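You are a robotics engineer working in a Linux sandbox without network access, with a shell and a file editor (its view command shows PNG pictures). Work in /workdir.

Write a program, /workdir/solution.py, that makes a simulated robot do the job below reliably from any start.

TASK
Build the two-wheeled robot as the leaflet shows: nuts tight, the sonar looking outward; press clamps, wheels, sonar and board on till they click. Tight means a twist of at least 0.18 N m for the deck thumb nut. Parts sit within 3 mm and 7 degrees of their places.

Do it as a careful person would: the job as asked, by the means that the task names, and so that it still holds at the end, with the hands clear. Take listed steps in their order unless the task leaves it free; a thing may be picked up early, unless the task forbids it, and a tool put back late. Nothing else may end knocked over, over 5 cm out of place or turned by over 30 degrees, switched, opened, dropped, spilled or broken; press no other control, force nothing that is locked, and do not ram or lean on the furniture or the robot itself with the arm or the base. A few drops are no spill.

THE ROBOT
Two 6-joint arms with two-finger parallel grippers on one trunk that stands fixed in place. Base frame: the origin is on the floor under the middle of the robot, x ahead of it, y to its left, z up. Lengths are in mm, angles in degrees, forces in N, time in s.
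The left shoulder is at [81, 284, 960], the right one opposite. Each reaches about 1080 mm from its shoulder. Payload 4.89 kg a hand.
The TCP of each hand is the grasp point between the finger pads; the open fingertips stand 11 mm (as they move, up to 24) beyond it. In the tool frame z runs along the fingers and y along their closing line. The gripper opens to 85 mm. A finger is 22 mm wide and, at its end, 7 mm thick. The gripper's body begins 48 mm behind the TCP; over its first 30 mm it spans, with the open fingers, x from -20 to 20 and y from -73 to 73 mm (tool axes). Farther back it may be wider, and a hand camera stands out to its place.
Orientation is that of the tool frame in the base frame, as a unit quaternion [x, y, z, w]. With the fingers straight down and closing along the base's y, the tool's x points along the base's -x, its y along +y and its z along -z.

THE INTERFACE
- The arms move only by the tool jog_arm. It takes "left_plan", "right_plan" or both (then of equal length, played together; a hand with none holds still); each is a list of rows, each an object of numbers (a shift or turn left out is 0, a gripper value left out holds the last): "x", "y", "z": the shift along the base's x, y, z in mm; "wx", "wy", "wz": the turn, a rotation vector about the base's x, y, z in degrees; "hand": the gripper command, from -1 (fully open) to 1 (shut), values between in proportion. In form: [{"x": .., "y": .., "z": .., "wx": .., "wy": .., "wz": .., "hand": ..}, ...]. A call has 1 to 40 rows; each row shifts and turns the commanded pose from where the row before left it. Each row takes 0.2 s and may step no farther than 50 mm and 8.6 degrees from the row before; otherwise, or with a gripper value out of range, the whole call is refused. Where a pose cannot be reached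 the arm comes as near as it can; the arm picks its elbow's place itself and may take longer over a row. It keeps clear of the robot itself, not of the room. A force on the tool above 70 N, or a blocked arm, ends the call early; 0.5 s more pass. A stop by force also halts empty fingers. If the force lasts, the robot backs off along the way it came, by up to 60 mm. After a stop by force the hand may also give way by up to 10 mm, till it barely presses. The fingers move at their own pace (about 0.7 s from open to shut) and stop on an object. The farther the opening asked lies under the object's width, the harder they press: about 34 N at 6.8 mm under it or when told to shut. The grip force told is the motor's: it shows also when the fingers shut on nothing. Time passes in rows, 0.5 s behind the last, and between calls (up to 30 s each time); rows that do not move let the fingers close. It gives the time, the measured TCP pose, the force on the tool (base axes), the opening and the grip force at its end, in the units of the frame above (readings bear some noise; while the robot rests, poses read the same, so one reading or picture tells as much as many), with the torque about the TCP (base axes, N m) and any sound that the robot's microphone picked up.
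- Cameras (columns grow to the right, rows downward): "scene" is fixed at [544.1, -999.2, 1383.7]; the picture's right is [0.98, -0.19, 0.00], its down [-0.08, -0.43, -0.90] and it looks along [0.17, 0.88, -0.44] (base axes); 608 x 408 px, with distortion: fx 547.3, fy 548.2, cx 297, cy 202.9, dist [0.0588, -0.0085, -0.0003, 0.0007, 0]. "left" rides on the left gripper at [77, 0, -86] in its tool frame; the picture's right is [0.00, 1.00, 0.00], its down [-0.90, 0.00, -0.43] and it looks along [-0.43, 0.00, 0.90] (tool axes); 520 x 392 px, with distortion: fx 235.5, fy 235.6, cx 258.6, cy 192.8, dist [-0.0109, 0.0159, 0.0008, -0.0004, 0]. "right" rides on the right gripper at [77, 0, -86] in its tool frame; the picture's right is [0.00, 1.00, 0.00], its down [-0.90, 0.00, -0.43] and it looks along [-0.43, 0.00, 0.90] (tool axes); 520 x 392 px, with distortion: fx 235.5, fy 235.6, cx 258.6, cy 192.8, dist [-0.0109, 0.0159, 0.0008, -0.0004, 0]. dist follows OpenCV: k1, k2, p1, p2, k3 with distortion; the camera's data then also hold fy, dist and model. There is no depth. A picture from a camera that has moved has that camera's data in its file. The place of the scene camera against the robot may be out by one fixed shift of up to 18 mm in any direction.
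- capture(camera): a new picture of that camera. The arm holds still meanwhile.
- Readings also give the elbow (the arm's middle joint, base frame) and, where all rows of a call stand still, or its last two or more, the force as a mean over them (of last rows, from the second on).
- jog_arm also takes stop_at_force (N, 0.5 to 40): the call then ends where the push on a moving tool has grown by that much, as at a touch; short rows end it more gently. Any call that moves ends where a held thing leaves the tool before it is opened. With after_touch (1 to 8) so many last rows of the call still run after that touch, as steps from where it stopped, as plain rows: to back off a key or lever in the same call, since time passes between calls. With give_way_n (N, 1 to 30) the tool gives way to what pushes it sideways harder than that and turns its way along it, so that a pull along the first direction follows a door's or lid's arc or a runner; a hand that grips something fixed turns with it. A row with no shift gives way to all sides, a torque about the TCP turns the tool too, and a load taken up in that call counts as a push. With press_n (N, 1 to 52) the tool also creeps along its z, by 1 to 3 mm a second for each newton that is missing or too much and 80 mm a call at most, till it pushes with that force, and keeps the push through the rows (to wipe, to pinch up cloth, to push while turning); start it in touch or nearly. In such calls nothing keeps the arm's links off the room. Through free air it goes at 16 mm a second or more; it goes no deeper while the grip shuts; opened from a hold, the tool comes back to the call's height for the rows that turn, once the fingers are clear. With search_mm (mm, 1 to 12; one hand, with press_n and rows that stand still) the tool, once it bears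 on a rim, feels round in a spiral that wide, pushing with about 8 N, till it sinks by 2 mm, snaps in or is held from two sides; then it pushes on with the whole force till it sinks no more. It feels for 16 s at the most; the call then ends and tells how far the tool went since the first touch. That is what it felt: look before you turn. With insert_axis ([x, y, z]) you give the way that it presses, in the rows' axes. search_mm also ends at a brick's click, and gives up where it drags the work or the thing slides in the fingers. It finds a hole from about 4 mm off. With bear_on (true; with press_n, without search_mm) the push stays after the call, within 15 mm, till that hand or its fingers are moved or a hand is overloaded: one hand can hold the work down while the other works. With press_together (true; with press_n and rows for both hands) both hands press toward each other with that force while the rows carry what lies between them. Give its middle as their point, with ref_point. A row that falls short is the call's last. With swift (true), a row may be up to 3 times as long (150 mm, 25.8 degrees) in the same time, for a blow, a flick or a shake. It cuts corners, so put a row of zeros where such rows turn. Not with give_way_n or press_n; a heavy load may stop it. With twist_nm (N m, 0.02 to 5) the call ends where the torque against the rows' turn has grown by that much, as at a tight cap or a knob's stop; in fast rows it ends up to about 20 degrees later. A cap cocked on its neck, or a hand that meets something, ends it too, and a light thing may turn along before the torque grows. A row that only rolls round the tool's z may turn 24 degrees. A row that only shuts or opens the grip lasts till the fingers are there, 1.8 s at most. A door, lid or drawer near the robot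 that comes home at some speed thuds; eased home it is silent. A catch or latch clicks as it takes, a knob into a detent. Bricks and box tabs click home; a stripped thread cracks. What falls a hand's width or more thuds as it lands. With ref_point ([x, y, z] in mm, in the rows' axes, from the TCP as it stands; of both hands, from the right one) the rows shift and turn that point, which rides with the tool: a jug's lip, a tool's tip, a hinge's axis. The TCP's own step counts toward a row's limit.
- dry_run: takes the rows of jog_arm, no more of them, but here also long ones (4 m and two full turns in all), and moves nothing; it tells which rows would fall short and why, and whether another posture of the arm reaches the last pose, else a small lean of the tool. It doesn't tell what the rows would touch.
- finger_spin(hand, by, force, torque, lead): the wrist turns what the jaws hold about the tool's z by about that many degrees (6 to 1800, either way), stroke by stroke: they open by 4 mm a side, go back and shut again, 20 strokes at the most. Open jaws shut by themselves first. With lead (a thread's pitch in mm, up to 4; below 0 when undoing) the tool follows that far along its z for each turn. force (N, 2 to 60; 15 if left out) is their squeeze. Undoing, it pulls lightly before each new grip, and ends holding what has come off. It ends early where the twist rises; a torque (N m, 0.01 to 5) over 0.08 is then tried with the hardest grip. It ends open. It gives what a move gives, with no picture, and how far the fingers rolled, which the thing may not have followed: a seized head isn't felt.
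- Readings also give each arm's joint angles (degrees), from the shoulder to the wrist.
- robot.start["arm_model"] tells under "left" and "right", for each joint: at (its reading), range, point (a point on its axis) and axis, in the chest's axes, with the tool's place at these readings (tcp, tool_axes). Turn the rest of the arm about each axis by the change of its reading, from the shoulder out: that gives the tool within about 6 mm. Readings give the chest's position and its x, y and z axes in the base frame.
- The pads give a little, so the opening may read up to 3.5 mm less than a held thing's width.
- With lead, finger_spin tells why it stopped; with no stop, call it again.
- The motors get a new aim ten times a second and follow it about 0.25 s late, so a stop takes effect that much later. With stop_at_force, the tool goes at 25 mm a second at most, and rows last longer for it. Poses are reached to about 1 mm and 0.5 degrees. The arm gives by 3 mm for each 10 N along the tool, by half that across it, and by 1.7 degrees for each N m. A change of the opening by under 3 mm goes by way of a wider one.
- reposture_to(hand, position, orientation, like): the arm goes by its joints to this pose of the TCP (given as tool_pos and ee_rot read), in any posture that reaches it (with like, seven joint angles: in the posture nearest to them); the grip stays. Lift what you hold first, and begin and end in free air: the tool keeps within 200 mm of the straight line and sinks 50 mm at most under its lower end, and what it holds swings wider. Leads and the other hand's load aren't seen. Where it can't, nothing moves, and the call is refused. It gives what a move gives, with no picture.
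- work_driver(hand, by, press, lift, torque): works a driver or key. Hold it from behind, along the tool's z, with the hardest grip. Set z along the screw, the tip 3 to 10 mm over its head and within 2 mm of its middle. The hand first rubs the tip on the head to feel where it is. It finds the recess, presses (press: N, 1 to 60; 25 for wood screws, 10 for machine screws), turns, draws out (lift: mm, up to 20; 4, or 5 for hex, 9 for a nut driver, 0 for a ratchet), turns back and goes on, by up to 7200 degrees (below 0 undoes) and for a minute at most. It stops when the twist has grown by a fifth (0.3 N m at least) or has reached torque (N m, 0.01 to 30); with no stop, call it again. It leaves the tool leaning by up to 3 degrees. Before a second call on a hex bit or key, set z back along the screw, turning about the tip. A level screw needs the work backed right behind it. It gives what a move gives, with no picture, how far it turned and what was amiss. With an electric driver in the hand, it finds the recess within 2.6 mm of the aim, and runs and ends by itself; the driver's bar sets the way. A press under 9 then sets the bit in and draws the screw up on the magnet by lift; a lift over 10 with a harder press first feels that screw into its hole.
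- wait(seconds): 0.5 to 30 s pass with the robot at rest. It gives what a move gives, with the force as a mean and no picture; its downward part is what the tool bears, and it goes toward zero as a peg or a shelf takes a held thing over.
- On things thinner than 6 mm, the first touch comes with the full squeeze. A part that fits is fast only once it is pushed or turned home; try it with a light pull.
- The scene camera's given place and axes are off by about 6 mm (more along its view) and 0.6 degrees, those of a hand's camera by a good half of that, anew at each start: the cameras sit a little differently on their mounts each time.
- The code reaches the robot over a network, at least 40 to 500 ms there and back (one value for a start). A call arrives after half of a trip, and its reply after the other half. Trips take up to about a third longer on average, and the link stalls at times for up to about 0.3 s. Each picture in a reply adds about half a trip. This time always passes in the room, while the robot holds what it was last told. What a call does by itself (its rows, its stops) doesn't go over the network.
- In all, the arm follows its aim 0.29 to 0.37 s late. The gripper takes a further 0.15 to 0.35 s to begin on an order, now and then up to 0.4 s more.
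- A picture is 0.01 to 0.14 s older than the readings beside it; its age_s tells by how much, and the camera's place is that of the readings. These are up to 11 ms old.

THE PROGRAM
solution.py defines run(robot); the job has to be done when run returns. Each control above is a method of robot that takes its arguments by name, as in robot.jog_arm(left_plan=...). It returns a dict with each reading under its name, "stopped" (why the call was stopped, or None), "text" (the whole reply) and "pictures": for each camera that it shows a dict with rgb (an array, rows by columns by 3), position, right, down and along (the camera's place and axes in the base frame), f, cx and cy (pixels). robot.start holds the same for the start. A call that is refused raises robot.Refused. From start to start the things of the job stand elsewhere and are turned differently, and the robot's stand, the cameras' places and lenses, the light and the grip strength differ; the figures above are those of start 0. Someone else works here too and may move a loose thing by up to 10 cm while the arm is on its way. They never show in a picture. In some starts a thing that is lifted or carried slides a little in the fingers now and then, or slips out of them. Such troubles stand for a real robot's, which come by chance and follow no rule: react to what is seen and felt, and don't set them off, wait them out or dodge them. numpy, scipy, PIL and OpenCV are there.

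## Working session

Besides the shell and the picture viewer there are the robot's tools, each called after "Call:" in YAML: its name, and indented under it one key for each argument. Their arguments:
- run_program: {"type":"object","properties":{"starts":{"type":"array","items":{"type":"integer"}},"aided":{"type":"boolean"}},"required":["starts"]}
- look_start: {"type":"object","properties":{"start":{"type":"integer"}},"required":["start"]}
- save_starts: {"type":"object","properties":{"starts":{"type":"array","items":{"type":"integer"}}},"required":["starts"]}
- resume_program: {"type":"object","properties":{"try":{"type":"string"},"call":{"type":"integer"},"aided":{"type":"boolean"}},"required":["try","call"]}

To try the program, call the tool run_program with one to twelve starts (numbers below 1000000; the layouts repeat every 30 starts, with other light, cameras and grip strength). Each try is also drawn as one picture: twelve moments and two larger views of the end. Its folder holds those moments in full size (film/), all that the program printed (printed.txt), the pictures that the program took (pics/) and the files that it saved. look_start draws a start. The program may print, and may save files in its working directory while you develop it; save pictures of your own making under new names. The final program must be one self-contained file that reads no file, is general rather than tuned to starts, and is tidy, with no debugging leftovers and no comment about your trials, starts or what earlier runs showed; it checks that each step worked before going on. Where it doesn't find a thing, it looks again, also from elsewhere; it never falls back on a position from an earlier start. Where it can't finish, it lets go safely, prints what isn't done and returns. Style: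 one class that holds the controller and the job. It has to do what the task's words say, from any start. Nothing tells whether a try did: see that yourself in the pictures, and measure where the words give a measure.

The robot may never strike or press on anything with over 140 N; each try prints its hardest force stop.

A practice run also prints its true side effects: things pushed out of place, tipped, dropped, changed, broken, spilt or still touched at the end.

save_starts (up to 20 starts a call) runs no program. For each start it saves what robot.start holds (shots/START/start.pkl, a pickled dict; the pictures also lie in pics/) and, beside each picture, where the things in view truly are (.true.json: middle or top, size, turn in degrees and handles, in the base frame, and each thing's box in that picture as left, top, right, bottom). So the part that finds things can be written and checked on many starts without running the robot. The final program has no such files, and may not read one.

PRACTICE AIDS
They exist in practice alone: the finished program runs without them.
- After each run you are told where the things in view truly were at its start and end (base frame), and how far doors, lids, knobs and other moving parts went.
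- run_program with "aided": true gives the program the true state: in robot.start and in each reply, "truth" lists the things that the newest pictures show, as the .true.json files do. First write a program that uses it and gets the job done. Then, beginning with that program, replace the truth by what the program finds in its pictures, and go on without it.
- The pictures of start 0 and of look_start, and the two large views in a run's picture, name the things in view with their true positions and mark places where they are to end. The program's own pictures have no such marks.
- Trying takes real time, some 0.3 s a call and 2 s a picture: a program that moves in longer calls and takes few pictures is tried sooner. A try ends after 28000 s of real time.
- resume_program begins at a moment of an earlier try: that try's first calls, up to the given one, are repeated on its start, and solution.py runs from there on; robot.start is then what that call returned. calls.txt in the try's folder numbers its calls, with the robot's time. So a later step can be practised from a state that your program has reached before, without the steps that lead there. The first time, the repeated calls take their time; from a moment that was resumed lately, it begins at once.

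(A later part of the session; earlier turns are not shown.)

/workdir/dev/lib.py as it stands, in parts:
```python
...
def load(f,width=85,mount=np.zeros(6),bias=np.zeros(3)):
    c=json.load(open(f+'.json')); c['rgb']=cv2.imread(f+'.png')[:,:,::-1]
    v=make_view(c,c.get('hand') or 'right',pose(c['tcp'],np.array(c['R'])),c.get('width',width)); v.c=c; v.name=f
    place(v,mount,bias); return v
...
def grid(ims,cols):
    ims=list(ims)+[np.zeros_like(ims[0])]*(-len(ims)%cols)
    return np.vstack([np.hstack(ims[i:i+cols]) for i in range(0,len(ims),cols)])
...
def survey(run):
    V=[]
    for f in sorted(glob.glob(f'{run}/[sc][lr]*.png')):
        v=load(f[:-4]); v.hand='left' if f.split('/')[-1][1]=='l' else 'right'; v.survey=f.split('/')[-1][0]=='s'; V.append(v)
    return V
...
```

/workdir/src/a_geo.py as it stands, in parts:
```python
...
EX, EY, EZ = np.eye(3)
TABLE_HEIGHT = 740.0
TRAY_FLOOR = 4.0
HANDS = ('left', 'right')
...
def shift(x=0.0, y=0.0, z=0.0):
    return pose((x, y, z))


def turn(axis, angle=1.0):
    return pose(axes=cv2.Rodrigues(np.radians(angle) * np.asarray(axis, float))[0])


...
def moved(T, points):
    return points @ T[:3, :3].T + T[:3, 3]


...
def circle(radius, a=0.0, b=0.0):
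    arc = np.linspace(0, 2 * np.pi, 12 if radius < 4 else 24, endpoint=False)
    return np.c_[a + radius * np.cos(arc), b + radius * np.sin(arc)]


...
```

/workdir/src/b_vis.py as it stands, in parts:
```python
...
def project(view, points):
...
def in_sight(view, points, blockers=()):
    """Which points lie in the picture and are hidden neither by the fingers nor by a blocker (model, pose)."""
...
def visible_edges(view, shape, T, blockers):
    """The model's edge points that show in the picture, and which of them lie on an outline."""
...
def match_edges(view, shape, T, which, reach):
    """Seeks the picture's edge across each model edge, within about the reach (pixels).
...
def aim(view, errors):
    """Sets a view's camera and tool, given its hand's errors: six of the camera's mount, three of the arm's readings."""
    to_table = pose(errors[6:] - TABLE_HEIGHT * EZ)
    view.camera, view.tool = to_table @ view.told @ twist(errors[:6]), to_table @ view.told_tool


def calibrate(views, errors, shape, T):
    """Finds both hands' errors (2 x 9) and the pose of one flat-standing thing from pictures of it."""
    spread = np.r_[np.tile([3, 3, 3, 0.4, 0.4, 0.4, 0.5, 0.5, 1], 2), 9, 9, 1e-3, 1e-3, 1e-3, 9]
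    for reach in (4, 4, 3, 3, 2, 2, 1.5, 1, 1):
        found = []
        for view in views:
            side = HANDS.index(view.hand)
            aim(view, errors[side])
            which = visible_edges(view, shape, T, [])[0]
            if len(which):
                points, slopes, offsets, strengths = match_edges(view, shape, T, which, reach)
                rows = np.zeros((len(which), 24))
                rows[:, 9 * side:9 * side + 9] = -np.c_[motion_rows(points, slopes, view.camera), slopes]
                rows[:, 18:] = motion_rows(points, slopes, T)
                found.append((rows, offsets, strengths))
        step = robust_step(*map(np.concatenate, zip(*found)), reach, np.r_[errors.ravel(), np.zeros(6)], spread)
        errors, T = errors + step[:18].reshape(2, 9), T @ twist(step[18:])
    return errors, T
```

View /tmp/a.png

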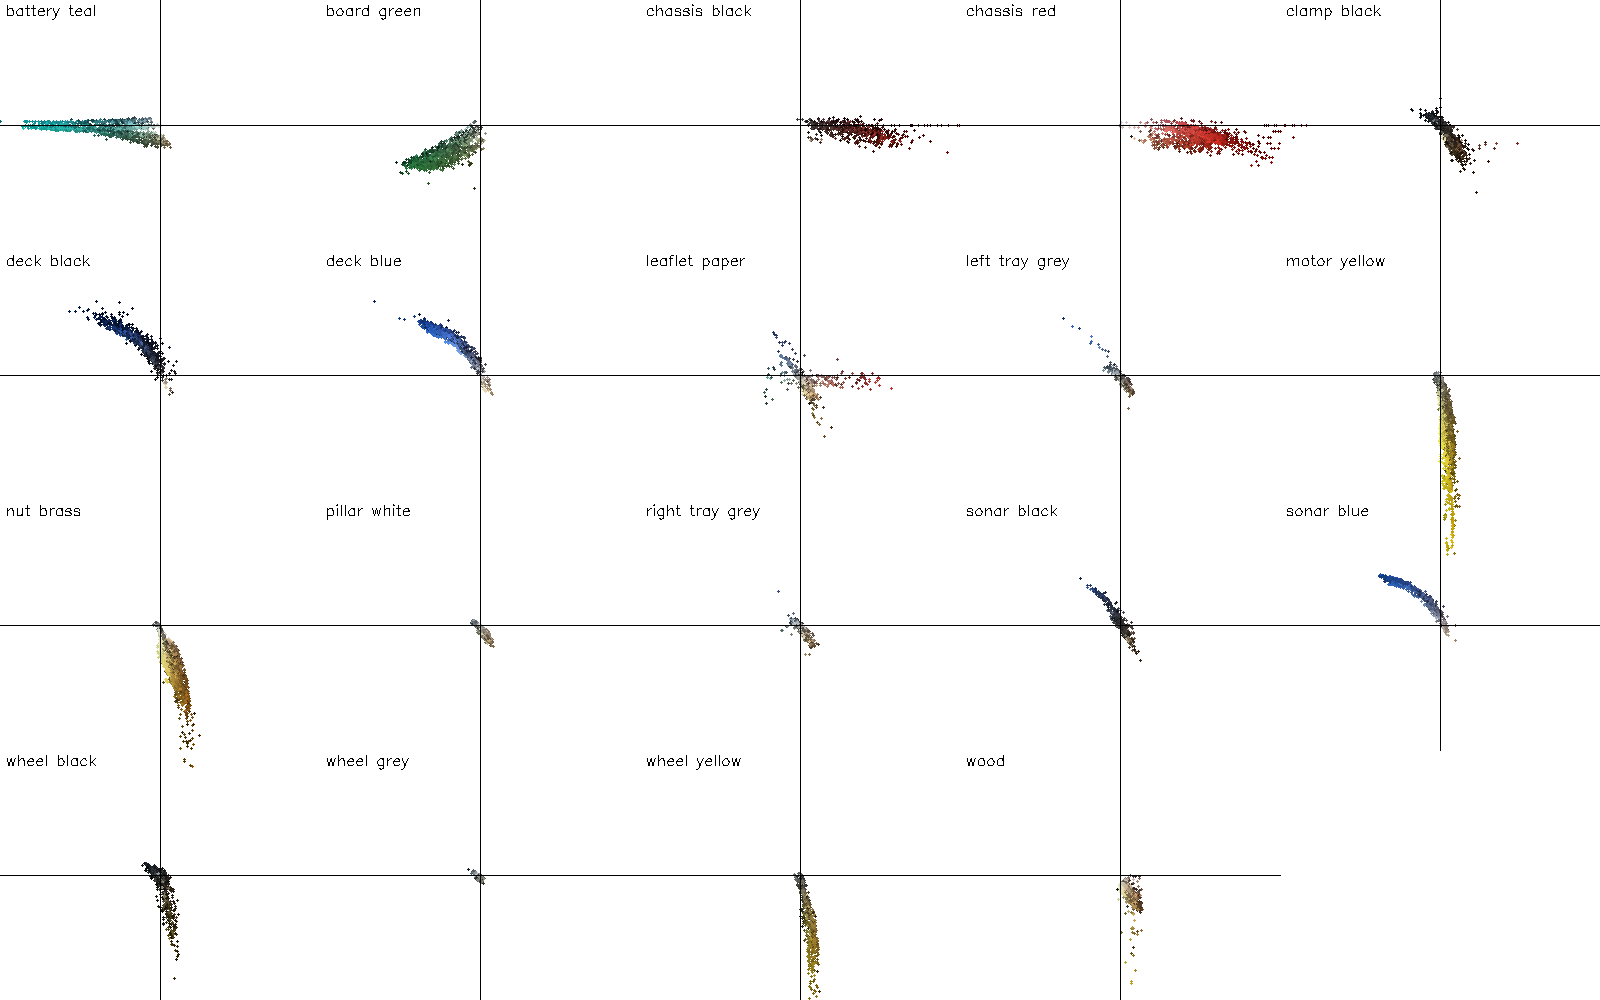

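```bash
cd /workdir; sed -i 's/np.tile(\[3, 3, 3, 0.4/np.tile([3, 3, 5, 0.4/' src/b_vis.py; cat >> src/b_vis.py <<'E'


# ---------------------------------------------------------------- finding things

def colour_masks(view):
    """Which pixels have each of the models' colours, judged against the table's wood, and which are free of the fingers."""
    if view.masks is None:
        rgb = cv2.GaussianBlur(view.rgb, (0, 0), 0.7)
        log = np.log(rgb + 0.04)
        red, blue, value = log[..., 0] - log[..., 1], log[..., 2] - log[..., 1], rgb.max(2)
        warmth, chroma, hue = red - blue, np.hypot(red, blue), np.degrees(np.arctan2(blue, red)) % 360
        wood = (warmth > 0.15) & (abs(red - 0.15) < 0.15) & (blue > -0.5) & (value > 0.35)
        wood_warmth, light = (np.median(warmth[wood]), np.median(value[wood])) if wood.mean() > 0.05 else (0.35, 0.8)
        pale = (warmth < 0.6 * wood_warmth) & (chroma < 0.25) & (value > 0.4 * light)
        bright = rgb[..., 2] - cv2.medianBlur((rgb[..., 2] * 255).astype(np.uint8), 31) / 255 > 0.05
        yellow = (blue < -0.2 - 0.6 * wood_warmth) & (abs(hue - 283) < 22)
        covered = np.zeros(value.shape, np.uint8)
        for corners, _ in view.fingers.solids:
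            cv2.fillConvexPoly(covered, cv2.convexHull(project(view, moved(view.tool, corners)).astype(np.int32)), 1)
        masks = {'red': (red > 0.5) & (abs(blue) < 0.5 * red), 'teal': (chroma > 0.25) & (abs(hue - 182) < 18),
                 'green': (chroma > 0.25) & (abs(hue - 222) < 22), 'blue': (chroma > 0.3) & (abs(hue - 130) < 30),
                 'yellow': yellow, 'brass': yellow | (bright & (value > 0.93)), 'black': value < 0.5 * light,
                 'grey': pale, 'paper': pale, 'white': bright & (chroma < 0.25),
                 'free': cv2.dilate(covered, np.ones((9, 9), np.uint8)) == 0}
        view.masks = {name: mask.astype(np.float32) for name, mask in masks.items()}
    return view.masks


def colour_map(views, colour, height, area):
    """For each cell of a level plane, the share of the views that see the colour there."""
    x, y = np.meshgrid(np.arange(*area[0], CELL), np.arange(*area[1], CELL), indexing='ij')
    cells = np.stack([x, y, np.full(x.shape, height)], 2)
    votes, voters = 0, 1e-3
    for view in views:
        pixels = project(view, cells.reshape(-1, 3)).reshape(*x.shape, 2).astype(np.float32)
        masks = colour_masks(view)
        voters = voters + cv2.remap(masks['free'], pixels, None, cv2.INTER_LINEAR)
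        votes = votes + cv2.remap(masks['free'] * masks[colour], pixels, None, cv2.INTER_LINEAR)
    return cells, (votes / voters).astype(np.float32)


def best_matches(cells, shares, outline, yaws, count):
    """The poses in a colour map where the outline is best filled, with little of the colour around it."""
    half = int(np.linalg.norm(outline, axis=1).max() / CELL) + 7
    replies = []
    for yaw in yaws:
        inside = np.zeros((2 * half + 1,) * 2, np.uint8)
        corners = (outline @ turn(EZ, yaw)[:2, :2].T)[:, ::-1] / CELL + half
        cv2.fillConvexPoly(inside, cv2.convexHull((corners * 16).astype(np.int32)), 1, shift=4)
        around = cv2.dilate(inside, np.ones((11, 11), np.uint8)) - inside
        replies.append(cv2.filter2D(shares, -1, inside / inside.sum() - 0.6 * around / around.sum(), borderType=cv2.BORDER_CONSTANT))
    best, which, found = np.max(replies, 0), np.argmax(replies, 0), []
    while len(found) < count and best.max() > 0.15:
        i, j = np.unravel_index(best.argmax(), best.shape)
        found.append(shift(*cells[i, j, :2]) @ turn(EZ, yaws[which[i, j]]))
        cv2.circle(best, (int(j), int(i)), half - 3, 0, -1)
    return found


def agreement(shape, T, views, blockers=()):
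    """From 0 to 1: how well the model's edges and colours show in the views."""
    merit, weight = 0.0, 10.0
    for view in views:
        which, outline = visible_edges(view, shape, T, blockers)
        if len(which) < 5:
            continue
        _, _, offsets, strengths = match_edges(view, shape, T, which, 1)
        edges = np.average(np.minimum(strengths / 7, 1) * np.exp(-(offsets / 1.2) ** 2), weights=0.5 + outline)
        spots = moved(T, shape.spots)
        shown = np.flatnonzero(((view.camera[:3, 3] - spots) * (shape.normals @ T[:3, :3].T)).sum(1) > 0)
        shown = shown[::1 + len(shown) // 150]
        shown = shown[in_sight(view, spots[shown], [(shape, T), *blockers])]
        masks = colour_masks(view)
        hits = [masks[name][row, column] for name, (column, row) in zip(shape.colours[shown], project(view, spots[shown]).round().astype(int))]
        merit += len(which) * edges * min(1, 0.4 + np.mean(hits) if hits else 0.7)
        weight += len(which)
    return merit / weight
E
sed -i "s/^TRAY_FLOOR = 4.0/TRAY_FLOOR = 4.0\nCELL = 2.0/" src/a_geo.py
cat > /tmp/t.py <<'E'
exec(open('/workdir/dev/lib.py').read())
C=pickle.load(open('dev/cal009.pkl','rb')); ims=[]
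for run,E in list(C.items())[:9]:
    V=[v for v in survey(run) if v.survey]
    for v in V: aim(v,E[HANDS.index(v.hand)])
    x,y=np.meshgrid(np.arange(400,1200,2.5),np.arange(-620,720,2.5),indexing='ij'); P=np.stack([x,y,0*x],2); s=0;w=1e-6
    for v in V:
        px=project(v,P.reshape(-1,3)).reshape(*x.shape,2).astype(np.float32); f=cv2.remap(colour_masks(v)['free'],px,None,1)*1e12/np.linalg.norm(P-v.camera[:3,3],axis=2)**6
        s=s+cv2.remap(v.rgb,px,None,1)*f[...,None]; w=w+f
    im=(s/w[...,None]*255)[:,:,::-1].astype(np.uint8).copy()
    for X in range(400,1200,100): cv2.putText(im,str(X),(0,int((X-400)/2.5)+4),0,.3,(255,0,255))
    for Y in range(-600,720,100): cv2.putText(im,str(Y),(int((Y+620)/2.5)-8,316),0,.3,(255,0,255))
    ims.append(im)
cv2.imwrite('/tmp/a.png',grid(ims,3))
E
python /tmp/t.py
```

```text
(no output)
```

View /tmp/a.png

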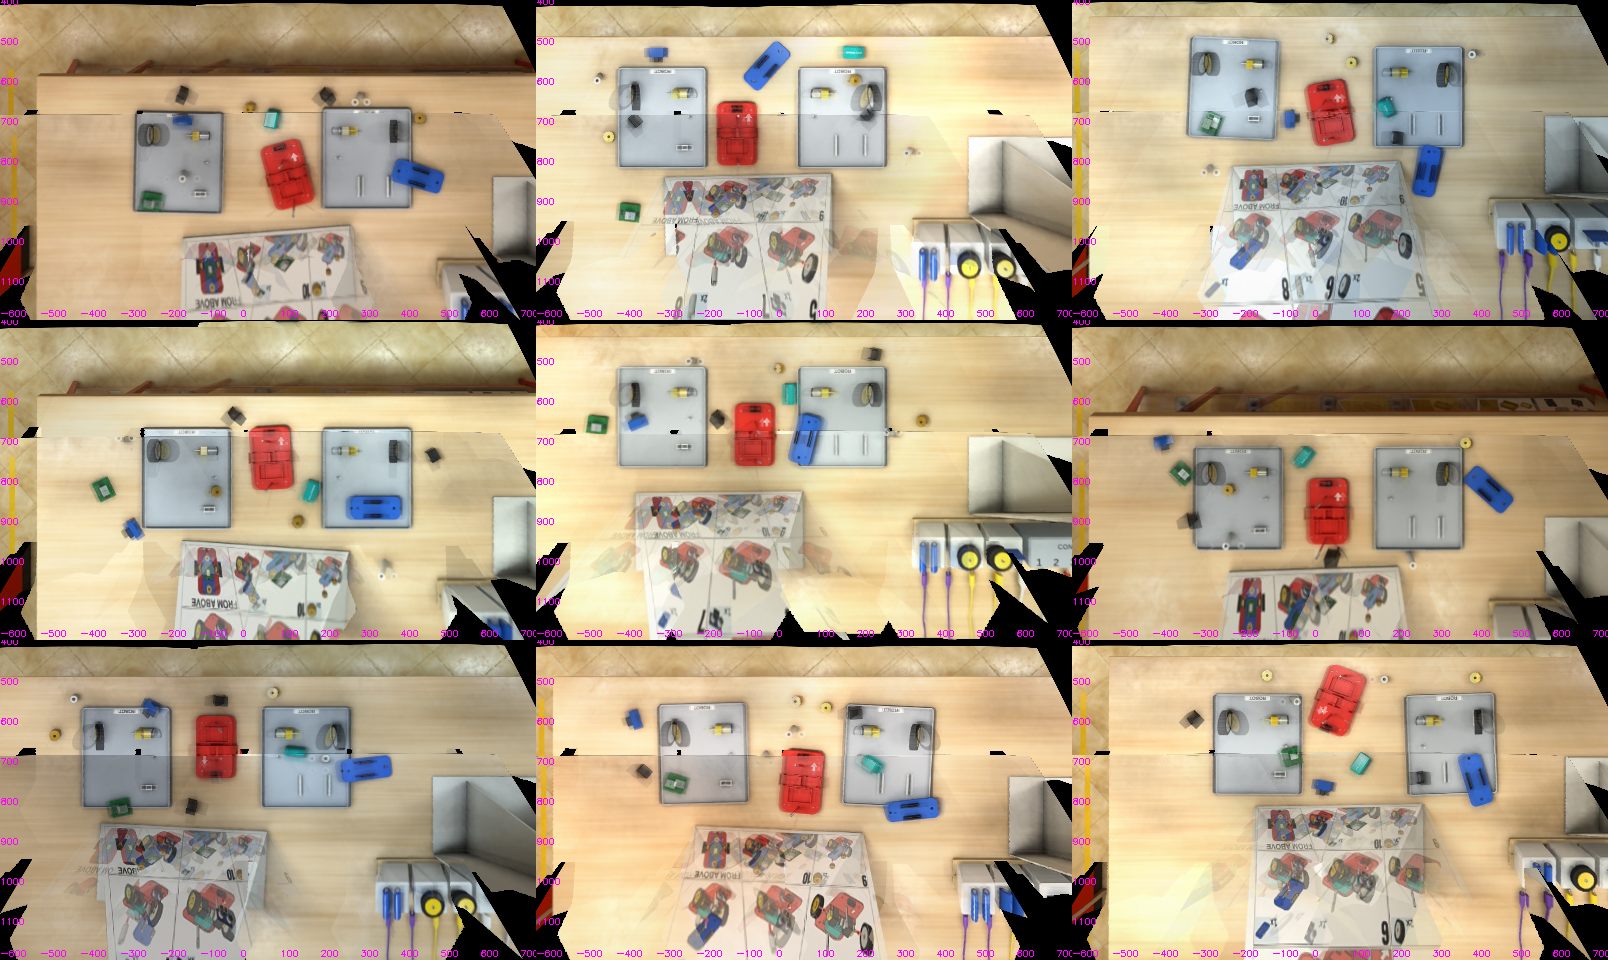

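```bash
cd /workdir; ls; ls src dev; wc -l src/*.py dev/*.py; cat src/a_geo.py
```

```text
dev
pics
runs
shots
solution.py
src
start0
dev:
base.py
cal009.pkl
geo.py
lib.py
meas.pkl
measure.py
mont.py
pr.sh
sharp.py
survey_script.py
tab.py
vis0.py
x1.py
x2.py
x3.py
x4.py
x5.py
x6.py
x7.py
x8.py
xl.py

src:
a_geo.py
b_vis.py
  238 src/a_geo.py
  208 src/b_vis.py
   63 dev/base.py
   25 dev/geo.py
   41 dev/lib.py
   87 dev/measure.py
   19 dev/mont.py
   11 dev/sharp.py
   90 dev/survey_script.py
    9 dev/tab.py
   97 dev/vis0.py
   22 dev/x1.py
   16 dev/x2.py
   23 dev/x3.py
    8 dev/x4.py
   25 dev/x5.py
   13 dev/x6.py
   29 dev/x7.py
   33 dev/x8.py
   50 dev/xl.py
 1107 total
"""Builds the two-wheeled robot of the leaflet.

Every part is a small solid model. The models are fitted to the edges in the hand cameras'
pictures, and they serve to plan grips and paths that touch nothing else.
Lengths are in mm and angles in degrees. Poses are 4 x 4 matrices in the table's frame,
which has the base's x and y, and z = 0 on the table top.
"""
import functools
import itertools
from types import SimpleNamespace as Record

import cv2
import numpy as np
from scipy.spatial import ConvexHull
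from scipy.spatial.transform import Rotation

EX, EY, EZ = np.eye(3)
TABLE_HEIGHT = 740.0
TRAY_FLOOR = 4.0
CELL = 2.0
HANDS = ('left', 'right')


# ---------------------------------------------------------------- poses

def unit(v):
    return v / np.maximum(np.linalg.norm(v, axis=-1, keepdims=True), 1e-9)


def pose(place=(0, 0, 0), axes=np.eye(3)):
    T = np.eye(4)
    T[:3, :3], T[:3, 3] = axes, place
    return T


def shift(x=0.0, y=0.0, z=0.0):
    return pose((x, y, z))


def turn(axis, angle=1.0):
    return pose(axes=cv2.Rodrigues(np.radians(angle) * np.asarray(axis, float))[0])


def twist(v):
    """A shift (first three numbers) and a rotation vector (last three) as a pose."""
    return pose(v[:3]) @ turn(v[3:])


def inverse(T):
    return pose(-T[:3, 3] @ T[:3, :3], T[:3, :3].T)


def moved(T, points):
    return points @ T[:3, :3].T + T[:3, 3]


def rotation_vector(R):
    return np.degrees(Rotation.from_matrix(R[:3, :3]).as_rotvec())


def distance(A, B):
    return np.linalg.norm(A[:3, 3] - B[:3, 3])


def angle_between(a, b):
    return np.degrees(np.arccos(np.clip(a @ b, -1, 1)))


def heading(T):
    return np.degrees(np.arctan2(T[1, 0], T[0, 0]))


def swing(a, b):
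    """The shortest rotation that takes the direction a to b."""
    return turn(unit(np.cross(a, b)), angle_between(a, b))


# ---------------------------------------------------------------- solid models

def rectangle(x, y, radius):
    arc = np.radians(np.linspace(0, 90, 6))
    corner = np.c_[x - radius + radius * np.cos(arc), y - radius + radius * np.sin(arc)]
    return np.vstack([corner, corner[::-1] * (-1, 1), -corner, corner[::-1] * (1, -1)])


def circle(radius, a=0.0, b=0.0):
    arc = np.linspace(0, 2 * np.pi, 12 if radius < 4 else 24, endpoint=False)
    return np.c_[a + radius * np.cos(arc), b + radius * np.sin(arc)]


def ring(outline, level, axis=2):
    return np.roll(np.c_[outline, np.full(len(outline), level)], (axis + 1) % 3, axis=1)


def prism(outline, low, high, axis=2):
    return np.vstack([ring(outline, low, axis), ring(outline, high, axis)])


def box(xs, ys, zs):
    return np.array(list(itertools.product(xs, ys, zs)), float)


def both(size, middle=0.0):
    return middle - size, middle + size


def model(solids, lines=(), step=1.5):
    """A model from convex solids (corners, colour) and closed lines drawn on them (corners, normal)."""
    planes, edges, spots, colours = [], [], [], []

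    def add_edge(a, b, left, right, drawn):
        count = max(1, round(np.linalg.norm(b - a) / step))
        sharp = drawn or left @ right < 0.8
        edges.extend(np.r_[a + (b - a) * (i + 0.5) / count, unit(b - a), left, right, sharp] for i in range(count))

    chance = np.random.default_rng(0)
    for corners, colour in solids:
        hull = ConvexHull(corners)
        normals = hull.equations[:, :3]
        planes.append(np.unique(hull.equations.round(4), axis=0))
        for i, (triangle, neighbours) in enumerate(zip(hull.simplices, hull.neighbors)):
            for k, j in enumerate(neighbours):
                if j > i and normals[i] @ normals[j] < 0.9999:
                    add_edge(*corners[np.delete(triangle, k)], normals[i], normals[j], False)
            a, b, c = corners[triangle]
            count = chance.poisson(np.linalg.norm(np.cross(b - a, c - a)) / (10 * step ** 2)) if colour else 0
            spots.extend(np.r_[mix @ corners[triangle], normals[i]] for mix in chance.dirichlet((1, 1, 1), count))
            colours += [colour] * count
    for line, normal in lines:
        for a, b in zip(line, np.roll(line, -1, axis=0)):
            add_edge(a, b, normal, normal, True)
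    edges, spots = np.array(edges), np.reshape(spots, (-1, 6))
    corners = np.vstack([corners for corners, _ in solids])
    middle = (corners.min(0) + corners.max(0)) / 2
    return Record(solids=solids, corners=corners, middle=middle, radius=np.linalg.norm(corners - middle, axis=1).max(),
                  planes=np.vstack(planes).astype(np.float32), first=np.cumsum([0] + [len(p) for p in planes[:-1]]),
                  points=edges[:, :3], tangents=edges[:, 3:6], left=edges[:, 6:9], right=edges[:, 9:12],
                  sharp=edges[:, 12] > 0, spots=spots[:, :3], normals=spots[:, 3:], colours=np.array(colours))


def outside_by(shape, points):
    """How far each point lies outside the model, at least; negative within it."""
    height = shape.planes[:, :3] @ points.T.astype(np.float32) + shape.planes[:, 3:]
    return np.maximum.reduceat(height, shape.first).min(0)


def hides(shape, points, eye):
    """Which of the points the model hides from the eye."""
    height = shape.planes[:, :3] @ points.T.astype(np.float32) + shape.planes[:, 3:] + np.float32(0.05)
    rate = (shape.planes[:, :3] @ eye + shape.planes[:, 3]).astype(np.float32)[:, None] - height
    cut = -height / np.where(abs(rate) < 1e-6, np.float32(1e-6), rate)
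    enter = np.maximum.reduceat(np.where(rate < -1e-6, cut, 0), shape.first)
    leave = np.minimum.reduceat(np.where(rate < -1e-6, 1, cut), shape.first)
    return (np.maximum(enter, 0) < np.minimum(leave, 1)).any(0)


def chassis_model():
    """x points to the front, where the sonar's socket is."""
    solids = [(prism(rectangle(79, 49, 16.3), 8, 12), 'red'), (box(both(6.35, 68.2), both(13.35), (12, 22)), 'black'),
              (box(both(11), both(46.5), (12, 16)), 'red'), (box(both(11), both(2.8), (16, 22)), 'red')]
    solids += [(prism(circle(2.8, x), 12, 60), None) for x in STUDS]
    for s in (-1, 1):
        solids += [(box(both(13.5), (46.5 * s, 49 * s), (12, 22)), 'red'), (box((11 * s, 13.5 * s), both(14.2), (12, 24)), 'red'),
                   (box(both(18.4, -35), (25.9 * s, 28.4 * s), (12, 16)), 'red'),
                   (box((15.9 * s - 35, 18.4 * s - 35), both(28.4), (12, 16)), 'red')]
        solids += [(box((11 * q, 13.5 * q), (37.8 * s, 46.5 * s), (12, 24)), 'red') for q in (-1, 1)]
        solids += [(box(both(4, 63.5 * q), both(4, 35 * s), (0, 8)), None) for q in (-1, 1)]
    arrow = np.array([[0, 0], [-11, 8], [-11, 3], [-20, 3], [-20, -3], [-11, -3], [-11, -8]]) + (46.2, -28)
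    mouth = rectangle(3.5, 10.5, 0.1)[::6] + (68.2, 0)
    return model(solids, [(ring(arrow, 12), EZ), (ring(mouth, 22), EZ)], 2.5)


def tray_model(side):
    """The left (1) or the right (-1) tray with its holders."""
    solids = [(box(both(125), both(110), (0, TRAY_FLOOR)), 'grey'), (prism(circle(2.8, 0, -70 * side), 4, 14), None),
              (box(both(18, -65), both(11, 70 * side), (4, 9)), None)]
    for s in (-1, 1):
        solids += [(box((122 * s, 125 * s), both(110), (4, 14)), 'grey'), (box(both(125), (107 * s, 110 * s), (4, 14)), 'grey')]
    if side > 0:
        solids += [(box((48, 98), both(3, y), (4, 13)), None) for y in (55, -15)]
    else:
        solids.append((box(both(6.5, 75), both(14, 55), (4, 14)), None))
    return model(solids, step=4)


def leaflet_model():
    """The origin is the middle of the sheet's lower edge; x points to the back."""
    return model([(prism(np.array([[0, 0], [265, 153], [0, 200]]), -210, 210, 1), 'paper')], step=8)


def bevelled_block(x, y, z, bevel):
    return np.vstack([box(both(x - a), both(y - b), both(z - c)) for a, b, c in bevel * (1 - np.eye(3))])


STUDS = (36.0, -64.0)
MODELS = {
    'chassis': chassis_model(),
    'left tray': tray_model(1),
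    'right tray': tray_model(-1),
    'leaflet': leaflet_model(),
    'battery': model([(bevelled_block(15, 25, 10, 1.5), 'teal')]),
    'motor': model([(box(both(10), (-1.6, 14.2), both(10)), 'yellow'), (prism(circle(10), -28.5, -1.6, 1), None),
                    (prism(circle(3.3), 14.2, 18.6, 1), None), (prism(circle(2), 18.6, 28.5, 1), None)]),
    'clamp': model([(box(both(14.1), both(11), (11.3, 14.3)), 'black')]
                   + [(box((11.2 * s, 14.1 * s), both(11), (-14.3, 11.3)), 'black') for s in (-1, 1)]),
    'wheel': model([(prism(circle(25.8), -8, 8, 1), 'black'), (prism(circle(19), 7, 8.1, 1), 'yellow'),
                    (prism(circle(19), -8.1, -7, 1), 'grey')]),
    'sonar': model([(box((-2.8, -0.3), both(23), both(11.5)), 'blue'), (box(both(2.8), both(10), (-23.5, -11.5)), 'black')]
                   + [(prism(circle(7.8, 12.7 * s), -0.3, 11.2, 0), None) for s in (-1, 1)]),
    'pillar': model([(prism(circle(8), -16, 16), 'white')], [(ring(circle(3.3), 16 * s), EZ * s) for s in (-1, 1)]),
    'deck': model([(prism(rectangle(64, 27, 12.4), 0, 5), 'blue')]
                  + [(box(both(20.3), both(3.25, 16 * s), (5, 12)), 'black') for s in (-1, 1)],
                  [(ring(circle(3.55, x), z), normal) for x in (-50, 50) for z, normal in ((5, EZ), (0, -EZ))], 2),
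    'nut': model([(prism(circle(12.8), -7, 7), 'brass')], [(ring(circle(3.3), 7 * s), EZ * s) for s in (-1, 1)]),
    'board': model([(box(both(25), both(21), (8.3, 9.9)), 'green'), (box(both(12), both(9), (9.9, 18.8)), None)]
                   + [(box(both(17), both(1.2, 16 * s), (0, 8.3)), None) for s in (-1, 1)]),
}


def tip_length(width):
    """How far the fingertips stand beyond the TCP at an opening."""
    return np.sqrt(57.5 ** 2 - (width / 2 - 5.7) ** 2) - 33


@functools.lru_cache(maxsize=None)
def hand_model(width, whole):
    """The gripper in the tool frame; if whole, with its body and camera."""
    inner, tip = width / 2, tip_length(width)
    solids = [box(both(20), both(38), (-80, -48))]
    for s in (-1, 1):
        links = np.array([[inner + 1, tip - 36], [inner + 15, tip - 34], [inner + 30, tip - 42], [min(inner, 8), -52],
                          [63 + width / 8, -62 - width / 4], [30, -98]]) * (s, 1)
        solids += [box(both(11), (inner * s, (inner + 6.5) * s), (tip - 37.5, tip)),
                   box(both(7.5), ((inner + 6.5) * s, (inner + 12.5) * s), (tip - 45, tip - 7)), prism(links, -19, 19, 0)]
    if whole:
        solids += [prism(circle(40), -150, -80), prism(circle(50), -300, -150), box((-56, 0), both(30), (-118, -79)),
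                   box((0, 98), both(30), (-116, -81))]
    return model([(corners, None) for corners in solids], step=30)
```

```bash
cd /workdir; cat src/b_vis.py; cat dev/lib.py
```

```text
# ---------------------------------------------------------------- pictures

def make_view(picture, hand, tool, width):
    """A picture with its lens data; the camera's pose is filled in by the caller."""
    rgb = np.asarray(picture['rgb'], np.float32) / 255
    left, _, right = np.linalg.svd(np.c_[picture['right'], picture['down'], picture['along']])
    lens = np.array([[picture['f'], 0, picture['cx']], [0, picture.get('fy', picture['f']), picture['cy']], [0, 0, 1]])
    return Record(hand=hand, rgb=rgb, lab=cv2.GaussianBlur(cv2.cvtColor(rgb, cv2.COLOR_RGB2Lab), (0, 0), 0.6), lens=lens,
                  distortion=np.array(picture.get('dist', np.zeros(5)), float), told=pose(picture['position'], left @ right),
                  told_tool=tool, fingers=hand_model(round(width), False), camera=None, tool=None, masks=None)


def project(view, points):
    q = (points - view.camera[:3, 3]) @ view.camera[:3, :3]
    x, y = np.clip(q[:, :2] / np.maximum(q[:, 2:], 1), -2, 2).T
    k1, k2, p1, p2, _ = view.distortion
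    r = x * x + y * y
    gain = 1 + k1 * r + k2 * r * r
    bent = np.c_[x * gain + 2 * p1 * x * y + p2 * (r + 2 * x * x), y * gain + p1 * (r + 2 * y * y) + 2 * p2 * x * y]
    return bent * view.lens.diagonal()[:2] + view.lens[:2, 2]


def back_project(view, pixels, height):
    """Where the rays through the pixels meet the level plane at a height."""
    flat = cv2.undistortPoints(np.asarray(pixels, float).reshape(-1, 1, 2), view.lens, view.distortion).reshape(-1, 2)
    rays, eye = np.c_[flat, np.ones(len(flat))] @ view.camera[:3, :3].T, view.camera[:3, 3]
    return eye + rays * (height - eye[2]) / np.minimum(rays[:, 2:], -0.05)


def in_sight(view, points, blockers=()):
    """Which points lie in the picture and are hidden neither by the fingers nor by a blocker (model, pose)."""
    pixels, eye = project(view, points), view.camera[:3, 3]
    seen = ((pixels > 3) & (pixels < np.array(view.lab.shape[1::-1]) - 4)).all(1)
    for shape, T in [(view.fingers, view.tool), *blockers]:
        way, to = points - eye, moved(T, shape.middle) - eye
        along = np.clip(way @ to / (way * way).sum(1), 0, 1)
        near = seen & (np.linalg.norm(along[:, None] * way - to, axis=1) < shape.radius)
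        if near.any():
            back = inverse(T)
            seen[near] = ~hides(shape, moved(back, points[near]), moved(back, eye))
    return seen


def visible_edges(view, shape, T, blockers):
    """The model's edge points that show in the picture, and which of them lie on an outline."""
    sight = moved(inverse(T), view.camera[:3, 3]) - shape.points
    left, right = (sight * shape.left).sum(1) > 0, (sight * shape.right).sum(1) > 0
    which = np.flatnonzero((left != right) | (shape.sharp & left & right))
    which = which[in_sight(view, moved(T, shape.points[which]), [(shape, T), *blockers])]
    return which, (left != right)[which]


def match_edges(view, shape, T, which, reach):
    """Seeks the picture's edge across each model edge, within about the reach (pixels).

    Gives the points, the pixels per mm of their motion across the edge, the offsets found and the edges' strengths.
    """
    points = moved(T, shape.points[which])
    pixels = project(view, points)
    slopes = np.stack([project(view, points + 0.1 * axis) - pixels for axis in (EX, EY, EZ)], 2) / 0.1
    along = unit(np.einsum('nij,nj->ni', slopes, shape.tangents[which] @ T[:3, :3].T))
    across = along[:, ::-1] * (1, -1)
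    offsets = np.arange(-np.ceil(2.5 * reach + 1), np.ceil(2.5 * reach + 1) + 0.1, 0.5)
    line = pixels[:, None] + offsets[:, None] * across[:, None]
    profile = sum(cv2.remap(view.lab, (line + k * along[:, None]).astype(np.float32), None, cv2.INTER_CUBIC,
                            borderMode=cv2.BORDER_REPLICATE) for k in (-1, 0, 1)) / 3
    change = np.linalg.norm(profile[:, 2:] - profile[:, :-2], axis=2)
    before, peak, after = change[:, :-2], change[:, 1:-1], change[:, 2:]
    merit = peak * (peak > before) * (peak >= after) * np.exp(-0.5 * (offsets[2:-2] / reach) ** 2)
    best = np.arange(len(which)), merit.argmax(1)
    bend = np.minimum(before[best] - 2 * peak[best] + after[best], -1e-6)
    found = offsets[2:-2][best[1]] + np.clip(0.25 * (before[best] - after[best]) / bend, -0.5, 0.5)
    return points, np.einsum('ni,nij->nj', across, slopes), found, peak[best] * (merit[best] > 0)


def motion_rows(points, slopes, frame):
    """Pixels of edge motion for each mm and degree that the points shift and turn in a frame."""
    return np.c_[slopes @ frame[:3, :3], np.radians(np.cross(points - frame[:3, 3], slopes)) @ frame[:3, :3]]


def robust_step(rows, offsets, strengths, reach, values, spread):
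    """The change of the values that best explains the offsets; the values are expected within the spread of zero."""
    step, prior = np.zeros(len(values)), 1 / np.asarray(spread, float) ** 2
    for _ in range(5):
        weights = np.minimum(strengths / 10, 1) ** 2 / (1 + ((offsets - rows @ step) / (0.4 * reach)) ** 2) / reach ** 2
        step = np.linalg.solve(rows.T @ (rows * weights[:, None]) + np.diag(prior), rows.T @ (weights * offsets) - prior * values)
    return step


def fit(shape, T, views, spread, blockers=(), reaches=(3, 2, 1.5, 1, 1), axes=np.eye(3)):
    """Moves a model onto the edges in the views. The spread tells how free it is along and about the axes."""
    frame, values, start = pose(moved(T, shape.middle), axes), np.zeros(6), T
    for i, reach in enumerate(reaches):
        if i % 3 == 0:
            shown = [(view, visible_edges(view, shape, T, blockers)[0]) for view in views]
        found = [match_edges(view, shape, T, which, reach) for view, which in shown if len(which)]
        if not found:
            break
        points, slopes, offsets, strengths = map(np.concatenate, zip(*found))
        rows = motion_rows(points, slopes, frame @ pose(values[:3]))
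        values = values + robust_step(rows, offsets, strengths, reach, values, spread)
        T = frame @ twist(values) @ inverse(frame) @ start
    return T


def aim(view, errors):
    """Sets a view's camera and tool, given its hand's errors: six of the camera's mount, three of the arm's readings."""
    to_table = pose(errors[6:] - TABLE_HEIGHT * EZ)
    view.camera, view.tool = to_table @ view.told @ twist(errors[:6]), to_table @ view.told_tool


def calibrate(views, errors, shape, T):
    """Finds both hands' errors (2 x 9) and the pose of one flat-standing thing from pictures of it."""
    spread = np.r_[np.tile([3, 3, 5, 0.4, 0.4, 0.4, 0.5, 0.5, 1], 2), 9, 9, 1e-3, 1e-3, 1e-3, 9]
    for reach in (4, 4, 3, 3, 2, 2, 1.5, 1, 1):
        found = []
        for view in views:
            side = HANDS.index(view.hand)
            aim(view, errors[side])
            which = visible_edges(view, shape, T, [])[0]
            if len(which):
                points, slopes, offsets, strengths = match_edges(view, shape, T, which, reach)
                rows = np.zeros((len(which), 24))
                rows[:, 9 * side:9 * side + 9] = -np.c_[motion_rows(points, slopes, view.camera), slopes]
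                rows[:, 18:] = motion_rows(points, slopes, T)
                found.append((rows, offsets, strengths))
        step = robust_step(*map(np.concatenate, zip(*found)), reach, np.r_[errors.ravel(), np.zeros(6)], spread)
        errors, T = errors + step[:18].reshape(2, 9), T @ twist(step[18:])
    return errors, T


# ---------------------------------------------------------------- finding things

def colour_masks(view):
    """Which pixels have each of the models' colours, judged against the table's wood, and which are free of the fingers."""
    if view.masks is None:
        rgb = cv2.GaussianBlur(view.rgb, (0, 0), 0.7)
        log = np.log(rgb + 0.04)
        red, blue, value = log[..., 0] - log[..., 1], log[..., 2] - log[..., 1], rgb.max(2)
        warmth, chroma, hue = red - blue, np.hypot(red, blue), np.degrees(np.arctan2(blue, red)) % 360
        wood = (warmth > 0.15) & (abs(red - 0.15) < 0.15) & (blue > -0.5) & (value > 0.35)
        wood_warmth, light = (np.median(warmth[wood]), np.median(value[wood])) if wood.mean() > 0.05 else (0.35, 0.8)
        pale = (warmth < 0.6 * wood_warmth) & (chroma < 0.25) & (value > 0.4 * light)
        bright = rgb[..., 2] - cv2.medianBlur((rgb[..., 2] * 255).astype(np.uint8), 31) / 255 > 0.05
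        yellow = (blue < -0.2 - 0.6 * wood_warmth) & (abs(hue - 283) < 22)
        covered = np.zeros(value.shape, np.uint8)
        for corners, _ in view.fingers.solids:
            cv2.fillConvexPoly(covered, cv2.convexHull(project(view, moved(view.tool, corners)).astype(np.int32)), 1)
        masks = {'red': (red > 0.5) & (abs(blue) < 0.5 * red), 'teal': (chroma > 0.25) & (abs(hue - 182) < 18),
                 'green': (chroma > 0.25) & (abs(hue - 222) < 22), 'blue': (chroma > 0.3) & (abs(hue - 130) < 30),
                 'yellow': yellow, 'brass': yellow | (bright & (value > 0.93)), 'black': value < 0.5 * light,
                 'grey': pale, 'paper': pale, 'white': bright & (chroma < 0.25),
                 'free': cv2.dilate(covered, np.ones((9, 9), np.uint8)) == 0}
        view.masks = {name: mask.astype(np.float32) for name, mask in masks.items()}
    return view.masks


def colour_map(views, colour, height, area):
    """For each cell of a level plane, the share of the views that see the colour there."""
    x, y = np.meshgrid(np.arange(*area[0], CELL), np.arange(*area[1], CELL), indexing='ij')
    cells = np.stack([x, y, np.full(x.shape, height)], 2)
    votes, voters = 0, 1e-3
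    for view in views:
        pixels = project(view, cells.reshape(-1, 3)).reshape(*x.shape, 2).astype(np.float32)
        masks = colour_masks(view)
        voters = voters + cv2.remap(masks['free'], pixels, None, cv2.INTER_LINEAR)
        votes = votes + cv2.remap(masks['free'] * masks[colour], pixels, None, cv2.INTER_LINEAR)
    return cells, (votes / voters).astype(np.float32)


def best_matches(cells, shares, outline, yaws, count):
    """The poses in a colour map where the outline is best filled, with little of the colour around it."""
    half = int(np.linalg.norm(outline, axis=1).max() / CELL) + 7
    replies = []
    for yaw in yaws:
        inside = np.zeros((2 * half + 1,) * 2, np.uint8)
        corners = (outline @ turn(EZ, yaw)[:2, :2].T)[:, ::-1] / CELL + half
        cv2.fillConvexPoly(inside, cv2.convexHull((corners * 16).astype(np.int32)), 1, shift=4)
        around = cv2.dilate(inside, np.ones((11, 11), np.uint8)) - inside
        replies.append(cv2.filter2D(shares, -1, inside / inside.sum() - 0.6 * around / around.sum(), borderType=cv2.BORDER_CONSTANT))
    best, which, found = np.max(replies, 0), np.argmax(replies, 0), []
    while len(found) < count and best.max() > 0.15:
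        i, j = np.unravel_index(best.argmax(), best.shape)
        found.append(shift(*cells[i, j, :2]) @ turn(EZ, yaws[which[i, j]]))
        cv2.circle(best, (int(j), int(i)), half - 3, 0, -1)
    return found


def agreement(shape, T, views, blockers=()):
    """From 0 to 1: how well the model's edges and colours show in the views."""
    merit, weight = 0.0, 10.0
    for view in views:
        which, outline = visible_edges(view, shape, T, blockers)
        if len(which) < 5:
            continue
        _, _, offsets, strengths = match_edges(view, shape, T, which, 1)
        edges = np.average(np.minimum(strengths / 7, 1) * np.exp(-(offsets / 1.2) ** 2), weights=0.5 + outline)
        spots = moved(T, shape.spots)
        shown = np.flatnonzero(((view.camera[:3, 3] - spots) * (shape.normals @ T[:3, :3].T)).sum(1) > 0)
        shown = shown[::1 + len(shown) // 150]
        shown = shown[in_sight(view, spots[shown], [(shape, T), *blockers])]
        masks = colour_masks(view)
        hits = [masks[name][row, column] for name, (column, row) in zip(shape.colours[shown], project(view, spots[shown]).round().astype(int))]
        merit += len(which) * edges * min(1, 0.4 + np.mean(hits) if hits else 0.7)
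        weight += len(which)
    return merit / weight
import sys,json,glob,pickle,time
exec(''.join(open(f).read() for f in sorted(glob.glob('/workdir/src/[a-c]_*.py'))))
def load(f,width=85,mount=np.zeros(6),bias=np.zeros(3)):
    c=json.load(open(f+'.json')); c['rgb']=cv2.imread(f+'.png')[:,:,::-1]
    v=make_view(c,c.get('hand') or 'right',pose(c['tcp'],np.array(c['R'])),c.get('width',width)); v.c=c; v.name=f
    place(v,mount,bias); return v
def place(v,mount,bias):
    S=pose(bias-EZ*TABLE_HEIGHT); v.camera=S@v.told@twist(mount); v.tool=S@v.told_tool
def overlay(v,items,sc=3,crop=None,fingers=False,block=()):
    im=cv2.resize((v.rgb[:,:,::-1]*255).astype(np.uint8),None,fx=sc,fy=sc,interpolation=cv2.INTER_CUBIC); U=[]
    for k,(sh,T) in enumerate(items):
        i,sil=visible_edges(v,sh,T,[b for j,b in enumerate(items) if j!=k]+list(block)); uv=project(v,moved(T,sh.points[i])); U.append(project(v,moved(T,sh.middle[None])))
        for p,q in zip((uv+.5)*sc-.5,sil): cv2.circle(im,(int(round(p[0])),int(round(p[1]))),1 if sc>1.5 else 0,(0,255,0) if q else (255,255,0),-1)
    if fingers:
        for V,_ in v.fingers.solids:
            cv2.polylines(im,[cv2.convexHull(((project(v,moved(v.tool,V))+.5)*sc).astype(np.int32))],True,(255,0,255),1)
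    if crop:
        c=U[0][0]; im=cv2.getRectSubPix(im,(int(crop[0]*sc),int(crop[1]*sc)),(int(c[0]*sc),int(c[1]*sc)))
    return im
def grid(ims,cols):
    ims=list(ims)+[np.zeros_like(ims[0])]*(-len(ims)%cols)
    return np.vstack([np.hstack(ims[i:i+cols]) for i in range(0,len(ims),cols)])
def show(T): return T[:3,3].round(2).tolist(),Rotation.from_matrix(T[:3,:3]).as_euler('xyz',degrees=True).round(1).tolist()
KIND={'chassis':'chassis','motor':'motor','pillar':'pillar','pack':'battery','deck':'deck','clamp':'clamp','wheel':'wheel','nut':'nut','board':'board','head':'sonar','tray':'tray','leaflet':'leaflet'}
def truths(views):
    th={}
    for v in views:
        for t in v.c.get('truth',[]):
            k=KIND.get(t['name'].split()[-1]); 
            if k: th[(k,tuple(t['centre']))]=t
    return [(k,t) for (k,_),t in th.items()]
def survey(run):
    V=[]
    for f in sorted(glob.glob(f'{run}/[sc][lr]*.png')):
        v=load(f[:-4]); v.hand='left' if f.split('/')[-1][1]=='l' else 'right'; v.survey=f.split('/')[-1][0]=='s'; V.append(v)
    return V
def from_truth(k,t):
    c=np.array(t['centre'])-[0,0,740]; y=t['yaw']
    if k=='tray': k='left tray' if 'first' in t['name'] else 'right tray'; return k,shift(*c[:2])@turn(EZ,y+90)
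    R={'chassis':turn(EZ,y-90),'deck':turn(EZ,y+90),'board':turn(EZ,y+90),'clamp':turn(EZ,y+90),'battery':turn(EZ,y+90),'sonar':turn(EZ,y-90)@turn(EY,90),'leaflet':turn(EZ,y+90)}.get(k,np.eye(4))
    return k,pose(c)@R@pose(-MODELS[k].middle)
```

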